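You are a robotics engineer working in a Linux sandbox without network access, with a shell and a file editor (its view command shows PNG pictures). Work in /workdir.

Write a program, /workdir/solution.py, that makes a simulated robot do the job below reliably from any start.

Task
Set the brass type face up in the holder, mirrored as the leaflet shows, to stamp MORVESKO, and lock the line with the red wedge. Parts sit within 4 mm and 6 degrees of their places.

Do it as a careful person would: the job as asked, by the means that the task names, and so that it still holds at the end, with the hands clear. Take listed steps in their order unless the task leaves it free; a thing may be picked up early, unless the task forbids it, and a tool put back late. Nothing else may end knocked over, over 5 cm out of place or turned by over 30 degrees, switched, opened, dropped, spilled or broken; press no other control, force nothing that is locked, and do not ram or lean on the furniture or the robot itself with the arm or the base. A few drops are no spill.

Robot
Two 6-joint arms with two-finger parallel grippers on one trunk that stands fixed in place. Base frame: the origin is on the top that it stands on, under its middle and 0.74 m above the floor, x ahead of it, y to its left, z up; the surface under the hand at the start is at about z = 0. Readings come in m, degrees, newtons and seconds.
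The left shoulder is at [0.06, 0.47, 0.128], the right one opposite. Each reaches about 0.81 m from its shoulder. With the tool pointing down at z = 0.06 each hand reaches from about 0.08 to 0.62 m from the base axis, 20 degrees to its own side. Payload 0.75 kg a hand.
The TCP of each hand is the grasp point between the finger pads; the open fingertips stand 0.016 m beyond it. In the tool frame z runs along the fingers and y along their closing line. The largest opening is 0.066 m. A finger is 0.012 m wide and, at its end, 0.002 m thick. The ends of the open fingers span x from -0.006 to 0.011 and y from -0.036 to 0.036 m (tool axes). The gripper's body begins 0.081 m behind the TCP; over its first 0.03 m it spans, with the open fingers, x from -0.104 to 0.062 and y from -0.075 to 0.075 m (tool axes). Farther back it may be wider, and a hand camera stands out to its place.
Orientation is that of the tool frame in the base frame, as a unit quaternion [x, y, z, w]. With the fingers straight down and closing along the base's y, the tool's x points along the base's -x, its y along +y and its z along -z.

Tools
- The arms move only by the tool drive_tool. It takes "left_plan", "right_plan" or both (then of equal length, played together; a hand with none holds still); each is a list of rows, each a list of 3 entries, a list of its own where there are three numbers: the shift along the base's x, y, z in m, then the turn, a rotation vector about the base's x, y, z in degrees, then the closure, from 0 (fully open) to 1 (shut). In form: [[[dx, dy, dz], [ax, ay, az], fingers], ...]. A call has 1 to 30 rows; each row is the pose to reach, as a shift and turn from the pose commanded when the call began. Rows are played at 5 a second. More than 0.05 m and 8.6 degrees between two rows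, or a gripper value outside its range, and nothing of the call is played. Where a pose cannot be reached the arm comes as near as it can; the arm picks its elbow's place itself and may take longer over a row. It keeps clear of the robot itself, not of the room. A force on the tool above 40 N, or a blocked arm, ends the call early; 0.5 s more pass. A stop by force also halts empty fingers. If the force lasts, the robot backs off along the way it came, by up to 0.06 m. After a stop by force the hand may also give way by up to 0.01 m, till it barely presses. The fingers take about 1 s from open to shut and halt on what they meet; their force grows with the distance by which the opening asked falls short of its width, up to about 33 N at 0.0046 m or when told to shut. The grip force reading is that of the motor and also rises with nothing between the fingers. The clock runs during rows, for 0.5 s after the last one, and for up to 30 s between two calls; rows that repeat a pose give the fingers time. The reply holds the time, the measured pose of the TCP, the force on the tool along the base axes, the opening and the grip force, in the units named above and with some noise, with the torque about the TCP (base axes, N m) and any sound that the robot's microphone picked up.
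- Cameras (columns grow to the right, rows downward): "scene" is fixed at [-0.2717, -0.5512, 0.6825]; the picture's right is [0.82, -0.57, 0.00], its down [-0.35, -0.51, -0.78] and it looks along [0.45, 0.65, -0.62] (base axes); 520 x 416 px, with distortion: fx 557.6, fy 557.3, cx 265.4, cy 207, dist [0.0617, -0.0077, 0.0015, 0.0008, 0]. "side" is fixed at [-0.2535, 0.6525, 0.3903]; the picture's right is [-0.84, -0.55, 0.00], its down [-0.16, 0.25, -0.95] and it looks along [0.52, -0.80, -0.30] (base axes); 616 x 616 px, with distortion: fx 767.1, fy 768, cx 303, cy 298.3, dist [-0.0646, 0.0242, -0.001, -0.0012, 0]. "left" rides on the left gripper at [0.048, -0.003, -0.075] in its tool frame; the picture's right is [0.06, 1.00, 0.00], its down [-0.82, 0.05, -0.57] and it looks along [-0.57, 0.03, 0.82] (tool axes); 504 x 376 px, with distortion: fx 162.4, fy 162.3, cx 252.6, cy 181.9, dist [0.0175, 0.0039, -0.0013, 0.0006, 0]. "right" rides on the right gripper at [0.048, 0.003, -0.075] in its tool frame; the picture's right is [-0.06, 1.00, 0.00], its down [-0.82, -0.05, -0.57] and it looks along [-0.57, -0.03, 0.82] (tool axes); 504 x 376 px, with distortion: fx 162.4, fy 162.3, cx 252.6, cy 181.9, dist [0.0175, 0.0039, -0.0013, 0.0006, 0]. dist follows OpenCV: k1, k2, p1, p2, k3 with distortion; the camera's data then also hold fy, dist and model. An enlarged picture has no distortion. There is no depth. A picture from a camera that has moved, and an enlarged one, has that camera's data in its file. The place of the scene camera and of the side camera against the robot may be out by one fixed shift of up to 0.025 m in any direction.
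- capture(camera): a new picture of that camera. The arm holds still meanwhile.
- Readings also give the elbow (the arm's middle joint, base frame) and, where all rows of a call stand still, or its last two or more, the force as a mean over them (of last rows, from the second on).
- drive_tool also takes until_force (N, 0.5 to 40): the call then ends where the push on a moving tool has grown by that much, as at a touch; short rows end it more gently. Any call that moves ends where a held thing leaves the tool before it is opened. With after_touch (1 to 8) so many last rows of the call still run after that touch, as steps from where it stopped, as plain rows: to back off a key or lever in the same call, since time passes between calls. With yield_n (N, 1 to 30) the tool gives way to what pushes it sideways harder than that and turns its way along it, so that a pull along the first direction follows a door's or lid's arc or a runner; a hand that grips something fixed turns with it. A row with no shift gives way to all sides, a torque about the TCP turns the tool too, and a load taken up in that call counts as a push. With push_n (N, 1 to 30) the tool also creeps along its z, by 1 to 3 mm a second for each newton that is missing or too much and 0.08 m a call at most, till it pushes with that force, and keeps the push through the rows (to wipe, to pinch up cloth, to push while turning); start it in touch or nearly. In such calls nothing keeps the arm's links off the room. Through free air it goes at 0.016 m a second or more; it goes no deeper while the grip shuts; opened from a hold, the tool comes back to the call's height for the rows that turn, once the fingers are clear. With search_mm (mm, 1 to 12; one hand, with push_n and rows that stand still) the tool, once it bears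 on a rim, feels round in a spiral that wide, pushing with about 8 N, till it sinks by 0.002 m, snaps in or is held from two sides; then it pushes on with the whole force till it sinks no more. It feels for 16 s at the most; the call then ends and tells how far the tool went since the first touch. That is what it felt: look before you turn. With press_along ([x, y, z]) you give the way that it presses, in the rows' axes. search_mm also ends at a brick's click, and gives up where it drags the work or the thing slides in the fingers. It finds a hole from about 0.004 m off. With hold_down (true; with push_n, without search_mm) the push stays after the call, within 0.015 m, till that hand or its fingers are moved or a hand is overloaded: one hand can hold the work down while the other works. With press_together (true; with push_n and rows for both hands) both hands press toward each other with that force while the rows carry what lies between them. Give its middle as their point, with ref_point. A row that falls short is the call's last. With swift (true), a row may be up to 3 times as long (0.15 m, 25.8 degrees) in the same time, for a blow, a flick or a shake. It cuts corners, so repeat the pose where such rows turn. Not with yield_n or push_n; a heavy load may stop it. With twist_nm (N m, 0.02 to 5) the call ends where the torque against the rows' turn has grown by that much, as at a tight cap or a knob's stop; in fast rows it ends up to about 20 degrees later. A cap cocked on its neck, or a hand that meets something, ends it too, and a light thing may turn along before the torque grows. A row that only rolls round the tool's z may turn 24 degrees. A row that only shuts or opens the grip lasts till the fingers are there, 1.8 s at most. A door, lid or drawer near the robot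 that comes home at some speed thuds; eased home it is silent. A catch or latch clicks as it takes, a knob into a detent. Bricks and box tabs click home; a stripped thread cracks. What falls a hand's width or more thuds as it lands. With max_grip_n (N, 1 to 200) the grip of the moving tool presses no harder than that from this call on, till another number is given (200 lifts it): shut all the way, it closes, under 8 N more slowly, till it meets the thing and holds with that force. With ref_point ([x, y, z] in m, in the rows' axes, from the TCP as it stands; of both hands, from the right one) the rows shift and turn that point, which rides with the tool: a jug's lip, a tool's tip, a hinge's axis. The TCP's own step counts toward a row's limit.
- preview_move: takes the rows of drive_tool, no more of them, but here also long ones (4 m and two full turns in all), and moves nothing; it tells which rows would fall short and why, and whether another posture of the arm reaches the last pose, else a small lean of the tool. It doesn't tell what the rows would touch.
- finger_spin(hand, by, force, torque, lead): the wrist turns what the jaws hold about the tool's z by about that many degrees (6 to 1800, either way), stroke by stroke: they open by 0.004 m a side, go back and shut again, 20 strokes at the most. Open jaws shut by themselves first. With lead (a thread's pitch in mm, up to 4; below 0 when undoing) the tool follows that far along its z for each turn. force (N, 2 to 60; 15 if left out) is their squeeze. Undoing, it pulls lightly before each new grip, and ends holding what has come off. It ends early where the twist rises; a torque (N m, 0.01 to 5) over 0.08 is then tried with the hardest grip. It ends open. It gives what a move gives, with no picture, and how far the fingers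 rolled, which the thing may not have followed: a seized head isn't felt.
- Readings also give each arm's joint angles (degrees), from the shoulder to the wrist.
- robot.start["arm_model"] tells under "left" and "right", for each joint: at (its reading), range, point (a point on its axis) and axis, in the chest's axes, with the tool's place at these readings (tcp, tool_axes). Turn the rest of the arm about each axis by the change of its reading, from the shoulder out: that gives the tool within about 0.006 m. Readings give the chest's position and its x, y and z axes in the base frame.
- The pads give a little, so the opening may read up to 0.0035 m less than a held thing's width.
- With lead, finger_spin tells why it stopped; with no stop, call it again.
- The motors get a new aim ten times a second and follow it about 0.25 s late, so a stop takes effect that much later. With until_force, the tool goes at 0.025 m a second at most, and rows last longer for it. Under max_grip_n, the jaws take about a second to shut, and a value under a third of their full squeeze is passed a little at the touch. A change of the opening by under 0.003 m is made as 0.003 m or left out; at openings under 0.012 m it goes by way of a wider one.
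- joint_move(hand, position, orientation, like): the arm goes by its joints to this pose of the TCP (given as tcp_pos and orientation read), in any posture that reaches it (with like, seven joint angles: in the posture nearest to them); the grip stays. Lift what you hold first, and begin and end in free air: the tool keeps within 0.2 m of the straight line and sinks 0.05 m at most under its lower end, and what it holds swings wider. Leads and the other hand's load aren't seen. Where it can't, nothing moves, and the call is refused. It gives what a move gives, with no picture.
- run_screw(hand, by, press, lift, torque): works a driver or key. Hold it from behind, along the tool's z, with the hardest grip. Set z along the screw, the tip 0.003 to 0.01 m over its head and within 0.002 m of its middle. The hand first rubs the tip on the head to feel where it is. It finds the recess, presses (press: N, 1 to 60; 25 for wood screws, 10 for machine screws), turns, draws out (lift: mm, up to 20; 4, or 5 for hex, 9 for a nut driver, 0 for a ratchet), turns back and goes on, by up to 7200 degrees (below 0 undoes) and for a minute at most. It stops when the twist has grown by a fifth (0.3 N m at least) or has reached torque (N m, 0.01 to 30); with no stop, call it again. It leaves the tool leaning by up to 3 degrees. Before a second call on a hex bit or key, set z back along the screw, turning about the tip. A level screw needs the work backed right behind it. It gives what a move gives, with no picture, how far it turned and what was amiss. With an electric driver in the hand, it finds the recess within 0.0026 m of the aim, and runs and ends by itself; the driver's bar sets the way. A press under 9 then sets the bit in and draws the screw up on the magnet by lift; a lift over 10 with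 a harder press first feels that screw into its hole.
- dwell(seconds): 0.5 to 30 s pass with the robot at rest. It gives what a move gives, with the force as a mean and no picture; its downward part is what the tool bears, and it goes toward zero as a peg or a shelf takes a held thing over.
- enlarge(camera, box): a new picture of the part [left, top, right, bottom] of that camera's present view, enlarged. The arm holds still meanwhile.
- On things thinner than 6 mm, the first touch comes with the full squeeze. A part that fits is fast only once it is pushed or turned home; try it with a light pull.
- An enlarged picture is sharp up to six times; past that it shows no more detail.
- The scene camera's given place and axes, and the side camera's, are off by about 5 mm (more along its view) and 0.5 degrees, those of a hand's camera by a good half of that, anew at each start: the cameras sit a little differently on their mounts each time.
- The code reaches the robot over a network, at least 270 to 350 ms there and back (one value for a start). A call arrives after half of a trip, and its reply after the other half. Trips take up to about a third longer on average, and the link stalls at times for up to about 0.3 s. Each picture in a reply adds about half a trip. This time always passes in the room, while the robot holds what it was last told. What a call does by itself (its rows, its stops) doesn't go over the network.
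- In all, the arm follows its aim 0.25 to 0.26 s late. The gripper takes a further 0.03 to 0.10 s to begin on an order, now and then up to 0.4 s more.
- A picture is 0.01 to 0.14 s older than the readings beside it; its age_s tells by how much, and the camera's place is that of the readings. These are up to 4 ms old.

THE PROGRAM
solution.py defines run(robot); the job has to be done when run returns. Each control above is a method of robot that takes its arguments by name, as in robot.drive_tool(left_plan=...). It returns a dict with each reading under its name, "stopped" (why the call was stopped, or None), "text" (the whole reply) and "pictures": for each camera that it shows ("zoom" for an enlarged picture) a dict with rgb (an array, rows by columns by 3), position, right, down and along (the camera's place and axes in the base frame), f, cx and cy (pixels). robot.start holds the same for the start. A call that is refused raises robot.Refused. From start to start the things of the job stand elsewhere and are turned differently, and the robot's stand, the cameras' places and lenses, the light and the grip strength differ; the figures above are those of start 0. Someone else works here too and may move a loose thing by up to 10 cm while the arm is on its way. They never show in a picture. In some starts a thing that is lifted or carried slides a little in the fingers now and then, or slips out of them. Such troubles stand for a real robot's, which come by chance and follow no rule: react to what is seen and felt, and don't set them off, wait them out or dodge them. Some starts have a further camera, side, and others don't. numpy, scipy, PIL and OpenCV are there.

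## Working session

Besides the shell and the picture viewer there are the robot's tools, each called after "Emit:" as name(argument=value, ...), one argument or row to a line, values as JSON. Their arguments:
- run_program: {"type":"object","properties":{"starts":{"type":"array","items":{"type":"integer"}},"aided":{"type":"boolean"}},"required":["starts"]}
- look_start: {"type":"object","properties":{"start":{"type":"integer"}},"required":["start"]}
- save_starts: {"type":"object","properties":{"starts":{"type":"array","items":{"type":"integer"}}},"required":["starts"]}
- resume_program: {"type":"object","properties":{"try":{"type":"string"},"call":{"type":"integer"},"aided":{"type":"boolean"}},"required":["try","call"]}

Start 0 reads:
t: 0.0
left_tcp_pos: [0.2755, 0.0859, 0.2743]
left_orientation: [0.003, 1.0, 0.007, -0.004]
left_force: [0.0, 1.1, 0.7]
left_ft_torque: [0.03, -0.04, -0.04]
left_gripper_width: 0.0661
left_gripper_force: 0.2
left_joint angles: [60.7, 19.3, 0.0, 54.7, 0.0, 106.9, 60.4]
left_elbow: [0.136, 0.3349, 0.3919]
right_tcp_pos: [0.3127, -0.1629, 0.2281]
right_orientation: [-0.004, 1.0, -0.005, -0.004]
right_force: [-0.9, -0.5, -0.6]
right_ft_torque: [-0.02, -0.03, 0.0]
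right_gripper_width: 0.0661
right_gripper_force: 0.1
right_joint angles: [50.5, 8.0, 0.0, 79.9, 0.0, 92.9, 50.1]
right_elbow: [0.1241, -0.3919, 0.4171]
chest position: [-0.0001, -0.0, 0.1279]
chest axes: [[1.0, 0.0, 0.0], [0.0, 1.0, 0.0], [0.0, 0.0, 1.0]]
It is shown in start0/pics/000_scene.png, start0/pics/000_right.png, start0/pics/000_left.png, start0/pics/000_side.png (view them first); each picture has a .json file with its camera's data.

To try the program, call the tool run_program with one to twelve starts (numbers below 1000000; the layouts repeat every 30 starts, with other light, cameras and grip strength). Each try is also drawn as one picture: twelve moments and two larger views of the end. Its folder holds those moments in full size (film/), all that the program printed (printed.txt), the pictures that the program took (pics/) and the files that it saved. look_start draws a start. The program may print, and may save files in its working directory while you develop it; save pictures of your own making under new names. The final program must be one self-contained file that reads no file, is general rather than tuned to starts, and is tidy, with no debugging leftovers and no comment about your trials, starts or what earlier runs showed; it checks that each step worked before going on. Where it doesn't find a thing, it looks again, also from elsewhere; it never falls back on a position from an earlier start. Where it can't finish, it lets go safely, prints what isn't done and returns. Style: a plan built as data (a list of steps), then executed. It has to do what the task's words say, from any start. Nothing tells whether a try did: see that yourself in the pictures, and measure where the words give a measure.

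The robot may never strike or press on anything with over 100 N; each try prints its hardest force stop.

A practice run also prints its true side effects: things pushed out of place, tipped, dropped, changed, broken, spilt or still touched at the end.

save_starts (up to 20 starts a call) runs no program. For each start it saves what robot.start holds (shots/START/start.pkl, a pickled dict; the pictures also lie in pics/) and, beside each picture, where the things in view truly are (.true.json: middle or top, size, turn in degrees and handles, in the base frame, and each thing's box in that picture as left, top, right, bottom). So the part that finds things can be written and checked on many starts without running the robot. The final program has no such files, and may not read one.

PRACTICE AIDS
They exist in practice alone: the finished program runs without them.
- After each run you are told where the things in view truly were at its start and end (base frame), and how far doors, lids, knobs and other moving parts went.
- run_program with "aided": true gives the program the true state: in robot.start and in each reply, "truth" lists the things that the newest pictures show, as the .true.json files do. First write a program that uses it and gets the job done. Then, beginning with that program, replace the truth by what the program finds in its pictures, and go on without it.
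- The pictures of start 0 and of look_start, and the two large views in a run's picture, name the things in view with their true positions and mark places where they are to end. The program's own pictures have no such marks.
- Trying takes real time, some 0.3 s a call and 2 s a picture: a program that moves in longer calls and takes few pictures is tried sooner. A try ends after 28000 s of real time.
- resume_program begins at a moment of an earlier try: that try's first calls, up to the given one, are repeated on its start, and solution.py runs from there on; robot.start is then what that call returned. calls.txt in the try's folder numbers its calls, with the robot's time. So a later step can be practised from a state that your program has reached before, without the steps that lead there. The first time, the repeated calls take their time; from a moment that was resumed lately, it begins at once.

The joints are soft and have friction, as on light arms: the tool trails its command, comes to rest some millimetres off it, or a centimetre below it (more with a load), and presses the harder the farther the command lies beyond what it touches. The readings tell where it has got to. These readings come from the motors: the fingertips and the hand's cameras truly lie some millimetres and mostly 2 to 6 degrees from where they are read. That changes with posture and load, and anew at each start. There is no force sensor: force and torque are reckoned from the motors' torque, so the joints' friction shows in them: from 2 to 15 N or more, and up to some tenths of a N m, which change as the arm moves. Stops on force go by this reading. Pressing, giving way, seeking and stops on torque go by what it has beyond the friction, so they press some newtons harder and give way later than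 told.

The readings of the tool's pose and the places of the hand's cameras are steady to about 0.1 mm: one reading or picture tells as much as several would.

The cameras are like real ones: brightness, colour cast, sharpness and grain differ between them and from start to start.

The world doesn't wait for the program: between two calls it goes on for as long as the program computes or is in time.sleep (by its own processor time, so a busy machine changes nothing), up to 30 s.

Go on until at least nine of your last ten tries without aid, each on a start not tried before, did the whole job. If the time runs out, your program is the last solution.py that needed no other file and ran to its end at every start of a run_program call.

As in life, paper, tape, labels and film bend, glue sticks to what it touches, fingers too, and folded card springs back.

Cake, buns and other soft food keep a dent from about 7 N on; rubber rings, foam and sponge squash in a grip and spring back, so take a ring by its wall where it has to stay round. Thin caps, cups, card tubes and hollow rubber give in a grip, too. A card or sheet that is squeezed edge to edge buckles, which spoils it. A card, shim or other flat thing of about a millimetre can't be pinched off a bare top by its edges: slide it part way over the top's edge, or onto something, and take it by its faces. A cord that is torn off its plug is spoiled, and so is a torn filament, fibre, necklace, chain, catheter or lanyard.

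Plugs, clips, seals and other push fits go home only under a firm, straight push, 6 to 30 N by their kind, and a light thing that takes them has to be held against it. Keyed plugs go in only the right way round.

```bash
cd /workdir; ls -laR . | head -60; nproc; free -g; python3 -c "import cv2, scipy, numpy; print(cv2.__version__, scipy.__version__, numpy.__version__)"; python3 --version
```

```text
.:
total 16
drwxr-xr-x  4 agent agent 4096 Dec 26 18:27 .
drwxr-xr-x 22 root  root  4096 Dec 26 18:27 ..
drwxr-xr-x  2 agent agent 4096 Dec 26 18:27 pics
drwxr-xr-x  3 agent agent 4096 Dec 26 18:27 start0

./pics:
total 8
drwxr-xr-x 2 agent agent 4096 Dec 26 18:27 .
drwxr-xr-x 4 agent agent 4096 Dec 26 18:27 ..

./start0:
total 12
drwxr-xr-x 3 agent agent 4096 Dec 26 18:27 .
drwxr-xr-x 4 agent agent 4096 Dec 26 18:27 ..
drwxr-xr-x 2 agent agent 4096 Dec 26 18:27 pics

./start0/pics:
total 1484
drwxr-xr-x 2 agent agent   4096 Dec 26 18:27 .
drwxr-xr-x 3 agent agent   4096 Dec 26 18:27 ..
-rw-r--r-- 1 agent agent    275 Jan  1  1970 000_left.json
-rw-r--r-- 1 agent agent 271410 Jan  1  1970 000_left.png
-rw-r--r-- 1 agent agent    278 Jan  1  1970 000_right.json
-rw-r--r-- 1 agent agent 229723 Jan  1  1970 000_right.png
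-rw-r--r-- 1 agent agent    275 Jan  1  1970 000_scene.json
-rw-r--r-- 1 agent agent 361568 Jan  1  1970 000_scene.png
-rw-r--r-- 1 agent agent    278 Jan  1  1970 000_side.json
-rw-r--r-- 1 agent agent 619018 Jan  1  1970 000_side.png
2
               total        used        free      shared  buff/cache   available
Mem:               3           0           3           0           0           3
Swap:              0           0           0
4.12.0 1.16.1 2.3.5
Python 3.13.15
```

View /workdir/start0/pics/000_scene.png

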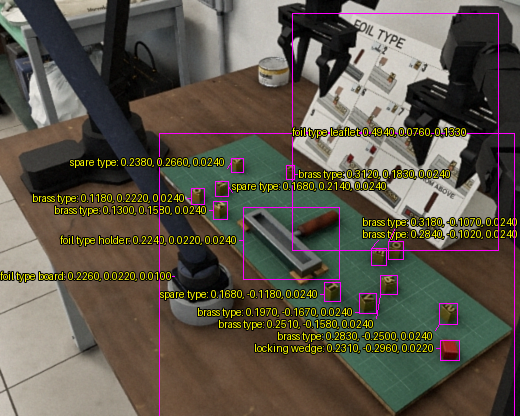

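View /workdir/start0/pics/000_right.png

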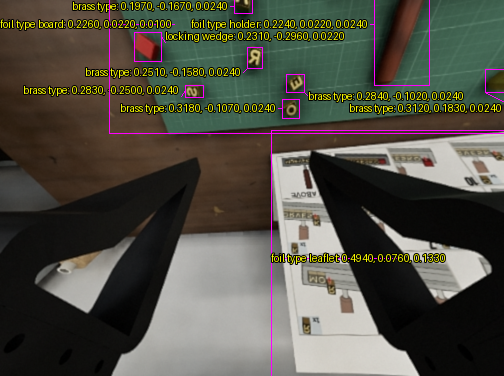

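View /workdir/start0/pics/000_left.png

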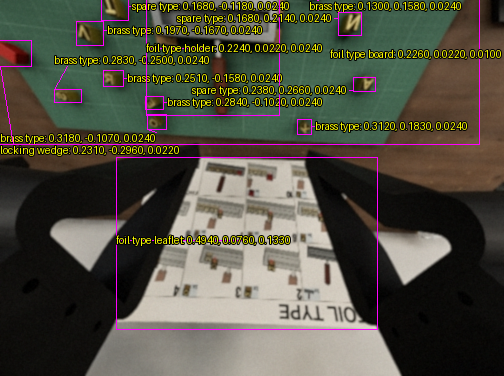

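View /workdir/start0/pics/000_side.png

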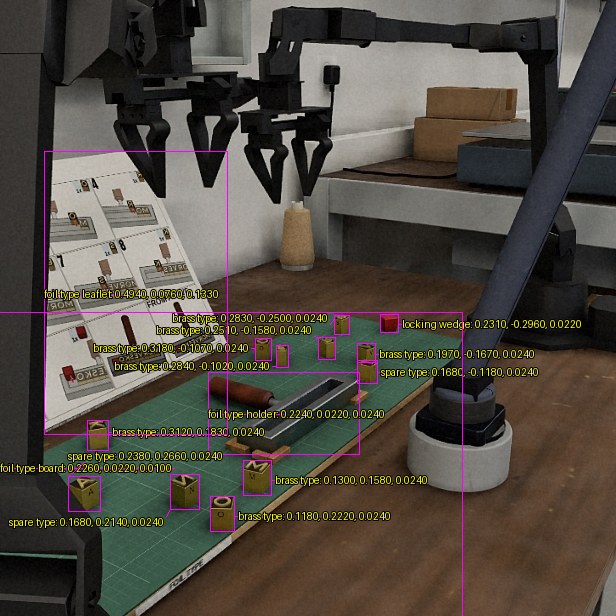

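Emit:
save_starts(
  starts=[0,1,2,3,4,5,6,7,8,9,10,11,12,13,14,15,16,17,18,19],
)

```text
shots/0: start.pkl, pics/000_scene.true.json, pics/000_right.true.json, pics/000_left.true.json, pics/000_side.true.json
shots/1: start.pkl, pics/000_scene.true.json, pics/000_right.true.json, pics/000_left.true.json, pics/000_side.true.json
shots/2: start.pkl, pics/000_scene.true.json, pics/000_right.true.json, pics/000_left.true.json, pics/000_side.true.json
shots/3: start.pkl, pics/000_scene.true.json, pics/000_right.true.json, pics/000_left.true.json, pics/000_side.true.json
shots/4: start.pkl, pics/000_scene.true.json, pics/000_right.true.json, pics/000_left.true.json, pics/000_side.true.json
shots/5: start.pkl, pics/000_scene.true.json, pics/000_right.true.json, pics/000_left.true.json, pics/000_side.true.json
shots/6: start.pkl, pics/000_scene.true.json, pics/000_right.true.json, pics/000_left.true.json, pics/000_side.true.json
shots/7: start.pkl, pics/000_scene.true.json, pics/000_right.true.json, pics/000_left.true.json, pics/000_side.true.json
shots/8: start.pkl, pics/000_scene.true.json, pics/000_right.true.json, pics/000_left.true.json, pics/000_side.true.json
shots/9: start.pkl, pics/000_scene.true.json, pics/000_right.true.json, pics/000_left.true.json, pics/000_side.true.json
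shots/10: start.pkl, pics/000_scene.true.json, pics/000_right.true.json, pics/000_left.true.json, pics/000_side.true.json
shots/11: start.pkl, pics/000_scene.true.json, pics/000_right.true.json, pics/000_left.true.json, pics/000_side.true.json
shots/12: start.pkl, pics/000_scene.true.json, pics/000_right.true.json, pics/000_left.true.json, pics/000_side.true.json
shots/13: start.pkl, pics/000_scene.true.json, pics/000_right.true.json, pics/000_left.true.json, pics/000_side.true.json
shots/14: start.pkl, pics/000_scene.true.json, pics/000_right.true.json, pics/000_left.true.json, pics/000_side.true.json
shots/15: start.pkl, pics/000_scene.true.json, pics/000_right.true.json, pics/000_left.true.json, pics/000_side.true.json
shots/16: start.pkl, pics/000_scene.true.json, pics/000_right.true.json, pics/000_left.true.json, pics/000_side.true.json
shots/17: start.pkl, pics/000_scene.true.json, pics/000_right.true.json, pics/000_left.true.json, pics/000_side.true.json
shots/18: start.pkl, pics/000_scene.true.json, pics/000_right.true.json, pics/000_left.true.json, pics/000_side.true.json
shots/19: start.pkl, pics/000_scene.true.json, pics/000_right.true.json, pics/000_left.true.json, pics/000_side.true.json
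```

```bash
cd /workdir; cat start0/pics/*.json; ls -R shots | head -40
```

```text
{"position": [0.2282, 0.0817, 0.3501], "right": [-0.0566, 0.9983, 0.0144], "down": [0.8204, 0.0383, 0.5705], "along": [0.5691, 0.0441, -0.8211], "f": 162.4, "cx": 252.6, "cy": 181.9, "fy": 162.3, "dist": [0.0175, 0.0039, -0.0013, 0.0006, 0], "model": "radial", "age_s": 0.03}{"position": [0.2657, -0.1605, 0.3037], "right": [0.0518, 0.9986, -0.0107], "down": [0.8207, -0.0365, 0.5702], "along": [0.569, -0.0384, -0.8214], "f": 162.4, "cx": 252.6, "cy": 181.9, "fy": 162.3, "dist": [0.0175, 0.0039, -0.0013, 0.0006, 0], "model": "radial", "age_s": 0.044}{"position": [-0.2717, -0.5512, 0.6825], "right": [0.8237, -0.567, 0.0], "down": [-0.3514, -0.5105, -0.7848], "along": [0.445, 0.6465, -0.6197], "f": 557.6, "cx": 265.4, "cy": 207.0, "fy": 557.3, "dist": [0.0617, -0.0077, 0.0015, 0.0008, 0], "model": "radial", "age_s": 0.07}{"position": [-0.2535, 0.6525, 0.3903], "right": [-0.8373, -0.5468, 0.0], "down": [-0.1628, 0.2493, -0.9547], "along": [0.522, -0.7993, -0.2977], "f": 767.1, "cx": 303.0, "cy": 298.3, "fy": 768.0, "dist": [-0.0646, 0.0242, -0.001, -0.0012, 0], "model": "radial", "age_s": 0.083}shots:
0
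1
10
11
12
13
14
15
16
17
18
19
2
3
4
5
6
7
8
9

shots/0:
pics
start.pkl

shots/0/pics:
000_left.json
000_left.png
000_left.true.json
000_right.json
000_right.png
000_right.true.json
000_scene.json
000_scene.png
000_scene.true.json
000_side.json
000_side.png
000_side.true.json
```

```bash
cd /workdir; cat shots/0/pics/000_scene.true.json; echo; python3 -c "
import pickle,numpy as np
s=pickle.load(open('shots/0/start.pkl','rb'))
for k,v in s.items():
    if k=='pictures':
        for c,p in v.items(): print(c,{a:(b if a!='rgb' else b.shape) for a,b in p.items()})
    else: print(k,':',v)
"
```

```text
{"time_s": 0.0, "things": [{"name": "brass type", "centre": [0.13, 0.158, 0.024], "size": [0.019, 0.018, 0.023], "yaw": -168.0, "tilt": 0, "foot_top_z": [0.012, 0.035], "box": [213, 201, 227, 219]}, {"name": "brass type", "centre": [0.118, 0.222, 0.024], "size": [0.017, 0.018, 0.023], "yaw": -148.0, "tilt": 0, "foot_top_z": [0.012, 0.035], "box": [191, 188, 204, 204]}, {"name": "brass type", "centre": [0.251, -0.158, 0.024], "size": [0.015, 0.018, 0.023], "yaw": 71.0, "tilt": 0, "foot_top_z": [0.012, 0.035], "box": [380, 275, 397, 294]}, {"name": "brass type", "centre": [0.197, -0.167, 0.024], "size": [0.016, 0.018, 0.023], "yaw": -105.0, "tilt": 0, "foot_top_z": [0.012, 0.035], "box": [359, 293, 376, 313]}, {"name": "brass type", "centre": [0.284, -0.102, 0.024], "size": [0.013, 0.018, 0.023], "yaw": 30.0, "tilt": 0, "foot_top_z": [0.012, 0.035], "box": [371, 248, 386, 265]}, {"name": "brass type", "centre": [0.283, -0.25, 0.024], "size": [0.014, 0.018, 0.023], "yaw": 174.0, "tilt": 0, "foot_top_z": [0.012, 0.035], "box": [439, 303, 457, 324]}, {"name": "brass type", "centre": [0.312, 0.183, 0.024], "size": [0.016, 0.018, 0.023], "yaw": -36.0, "tilt": 0, "foot_top_z": [0.012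, 0.035], "box": [286, 165, 294, 179]}, {"name": "brass type", "centre": [0.318, -0.107, 0.024], "size": [0.017, 0.018, 0.023], "yaw": -153.0, "tilt": 0, "foot_top_z": [0.012, 0.035], "box": [388, 241, 403, 259]}, {"name": "locking wedge", "centre": [0.231, -0.296, 0.022], "size": [0.02, 0.018, 0.02], "yaw": -128.0, "tilt": 0, "foot_top_z": [0.012, 0.033], "box": [440, 340, 459, 360]}, {"name": "spare type", "centre": [0.168, -0.118, 0.024], "size": [0.014, 0.018, 0.023], "yaw": -90.0, "tilt": 0, "foot_top_z": [0.012, 0.035], "box": [324, 282, 340, 301]}, {"name": "foil type holder", "centre": [0.224, 0.022, 0.024], "size": [0.173, 0.147, 0.024], "yaw": -90.0, "tilt": 0, "foot_top_z": [0.012, 0.036], "box": [243, 207, 339, 279]}, {"name": "foil type board", "centre": [0.226, 0.022, 0.01], "size": [0.68, 0.24, 0.019], "yaw": -90.0, "tilt": 0, "foot_top_z": [0.0, 0.019], "box": [159, 133, 514, 419]}, {"name": "foil type leaflet", "centre": [0.494, 0.076, 0.133], "size": [0.42, 0.193, 0.265], "yaw": -89.0, "tilt": 0, "foot_top_z": [0.0, 0.265], "box": [292, 13, 498, 250]}, {"name": "spare type", "centre": [0.168, 0.214, 0.024], "size": [0.017, 0.018, 0.023], "yaw": -90.0, "tilt": 0, "foot_top_z": [0.012, 0.035], "box": [215, 181, 228, 196]}, {"name": "spare type", "centre": [0.238, 0.266, 0.024], "size": [0.018, 0.018, 0.023], "yaw": -90.0, "tilt": 0, "foot_top_z": [0.012, 0.035], "box": [231, 158, 243, 172]}]}
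stopped : None
text : t: 0.0
left_tcp_pos: [0.2755, 0.0859, 0.2743]
left_orientation: [0.003, 1.0, 0.007, -0.004]
left_force: [0.0, 1.1, 0.7]
left_ft_torque: [0.03, -0.04, -0.04]
left_gripper_width: 0.0661
left_gripper_force: 0.2
left_joint angles: [60.7, 19.3, 0.0, 54.7, 0.0, 106.9, 60.4]
left_elbow: [0.136, 0.3349, 0.3919]
right_tcp_pos: [0.3127, -0.1629, 0.2281]
right_orientation: [-0.004, 1.0, -0.005, -0.004]
right_force: [-0.9, -0.5, -0.6]
right_ft_torque: [-0.02, -0.03, 0.0]
right_gripper_width: 0.0661
right_gripper_force: 0.1
right_joint angles: [50.5, 8.0, 0.0, 79.9, 0.0, 92.9, 50.1]
right_elbow: [0.1241, -0.3919, 0.4171]
chest position: [-0.0001, -0.0, 0.1279]
chest axes: [[1.0, 0.0, 0.0], [0.0, 1.0, 0.0], [0.0, 0.0, 1.0]]
t : 0.0
left_tcp_pos : [0.2755, 0.0859, 0.2743]
left_orientation : [0.003, 1.0, 0.007, -0.004]
left_force : [0.0, 1.1, 0.7]
left_ft_torque : [0.03, -0.04, -0.04]
left_gripper_width : 0.0661
left_gripper_force : 0.2
left_joint angles : [60.7, 19.3, 0.0, 54.7, 0.0, 106.9, 60.4]
left_elbow : [0.136, 0.3349, 0.3919]
right_tcp_pos : [0.3127, -0.1629, 0.2281]
right_orientation : [-0.004, 1.0, -0.005, -0.004]
right_force : [-0.9, -0.5, -0.6]
right_ft_torque : [-0.02, -0.03, 0.0]
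right_gripper_width : 0.0661
right_gripper_force : 0.1
right_joint angles : [50.5, 8.0, 0.0, 79.9, 0.0, 92.9, 50.1]
right_elbow : [0.1241, -0.3919, 0.4171]
chest position : [-0.0001, -0.0, 0.1279]
chest axes : [[1.0, 0.0, 0.0], [0.0, 1.0, 0.0], [0.0, 0.0, 1.0]]
scene {'position': array([-0.2717, -0.5512,  0.6825]), 'right': array([ 0.8237, -0.567 ,  0.    ]), 'down': array([-0.3514, -0.5105, -0.7848]), 'along': array([ 0.445 ,  0.6465, -0.6197]), 'f': 557.6, 'cx': 265.4, 'cy': 207.0, 'fy': 557.3, 'dist': array([ 0.0617, -0.0077,  0.0015,  0.0008,  0.    ]), 'model': 'radial', 'age_s': 0.07, 'rgb': (416, 520, 3)}
right {'position': array([ 0.2657, -0.1605,  0.3037]), 'right': array([ 0.0518,  0.9986, -0.0107]), 'down': array([ 0.8207, -0.0365,  0.5702]), 'along': array([ 0.569 , -0.0384, -0.8214]), 'f': 162.4, 'cx': 252.6, 'cy': 181.9, 'fy': 162.3, 'dist': array([ 0.0175,  0.0039, -0.0013,  0.0006,  0.    ]), 'model': 'radial', 'age_s': 0.044, 'rgb': (376, 504, 3)}
left {'position': array([0.2282, 0.0817, 0.3501]), 'right': array([-0.0566,  0.9983,  0.0144]), 'down': array([0.8204, 0.0383, 0.5705]), 'along': array([ 0.5691,  0.0441, -0.8211]), 'f': 162.4, 'cx': 252.6, 'cy': 181.9, 'fy': 162.3, 'dist': array([ 0.0175,  0.0039, -0.0013,  0.0006,  0.    ]), 'model': 'radial', 'age_s': 0.03, 'rgb': (376, 504, 3)}
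side {'position': array([-0.2535,  0.6525,  0.3903]), 'right': array([-0.8373, -0.5468,  0.    ]), 'down': array([-0.1628,  0.2493, -0.9547]), 'along': array([ 0.522 , -0.7993, -0.2977]), 'f': 767.1, 'cx': 303.0, 'cy': 298.3, 'fy': 768.0, 'dist': array([-0.0646,  0.0242, -0.001 , -0.0012,  0.    ]), 'model': 'radial', 'age_s': 0.083, 'rgb': (616, 616, 3)}
arm_model : {'left': {'at': [60.74, 19.29, 0.0, 54.74, 0.02, 106.9, 60.43], 'range': [[-175.0, 175.0], [-104.0, 70.0], [0.0, 0.0], [2.0, 178.0], [-175.0, 175.0], [-105.0, 126.0], [-175.0, 175.0]], 'point': [[0.06, 0.47, -0.048], [0.06, 0.47, 0.0], [0.06, 0.47, 0.0], [0.1359, 0.3345, 0.2635], [0.2299, 0.1668, 0.3185], [0.2769, 0.0829, 0.346], [0.276, 0.0843, 0.2413]], 'axis': [[0.0, 0.0, -1.0], [0.8724, 0.4888, 0.0], [0.0, 0.0, 0.0], [0.8724, 0.4888, 0.0], [-0.4699, 0.8388, -0.2751], [0.8725, 0.4887, -0.0004], [0.0083, -0.014, 0.9999]], 'slides': [False, False, False, False, False, False, False], 'tcp': [0.2753, 0.0857, 0.1463], 'tool_axes': [[-1.0, 0.0046, 0.0076], [0.0047, 0.9999, 0.014], [-0.0075, 0.014, -0.9999]]}, 'right': {'at': [50.54, 7.98, 0.0, 79.9, 0.01, 92.88, 50.14], 'range': [[-175.0, 175.0], [-104.0, 70.0], [0.0, 0.0], [2.0, 178.0], [-175.0, 175.0], [-105.0, 126.0], [-175.0, 175.0]], 'point': [[0.06, -0.47, -0.048], [0.06, -0.47, 0.0], [0.06, -0.47, 0.0], [0.1239, -0.3923, 0.2889], [0.251, -0.238, 0.2962], [0.3145, -0.1608, 0.2999], [0.3136, -0.1619, 0.1952]], 'axis': [[0.0, 0.0, 1.0], [-0.7721, 0.6355, 0.0], [0.0, 0.0, 0.0], [-0.7721, 0.6355, 0.0], [0.6351, 0.7716, 0.0369], [-0.7721, 0.6355, 0.0001], [-0.0085, -0.0102, -0.9999]], 'slides': [False, False, False, False, False, False, False], 'tcp': [0.3128, -0.1629, 0.1002], 'tool_axes': [[-1.0, -0.0062, 0.0078], [-0.0063, 0.9999, -0.0101], [-0.0077, -0.0102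, -0.9999]]}}
```

Emit:
save_starts(
  starts=[20,21,22,23,24,25,26,27,28,29],
)

```text
shots/20: start.pkl, pics/000_scene.true.json, pics/000_right.true.json, pics/000_left.true.json, pics/000_side.true.json
shots/21: start.pkl, pics/000_scene.true.json, pics/000_right.true.json, pics/000_left.true.json, pics/000_side.true.json
shots/22: start.pkl, pics/000_scene.true.json, pics/000_right.true.json, pics/000_left.true.json, pics/000_side.true.json
shots/23: start.pkl, pics/000_scene.true.json, pics/000_right.true.json, pics/000_left.true.json, pics/000_side.true.json
shots/24: start.pkl, pics/000_scene.true.json, pics/000_right.true.json, pics/000_left.true.json, pics/000_side.true.json
shots/25: start.pkl, pics/000_scene.true.json, pics/000_right.true.json, pics/000_left.true.json, pics/000_side.true.json
shots/26: start.pkl, pics/000_scene.true.json, pics/000_right.true.json, pics/000_left.true.json, pics/000_side.true.json
shots/27: start.pkl, pics/000_scene.true.json, pics/000_right.true.json, pics/000_left.true.json, pics/000_side.true.json
shots/28: start.pkl, pics/000_scene.true.json, pics/000_right.true.json, pics/000_left.true.json, pics/000_side.true.json
shots/29: start.pkl, pics/000_scene.true.json, pics/000_right.true.json, pics/000_left.true.json, pics/000_side.true.json
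```

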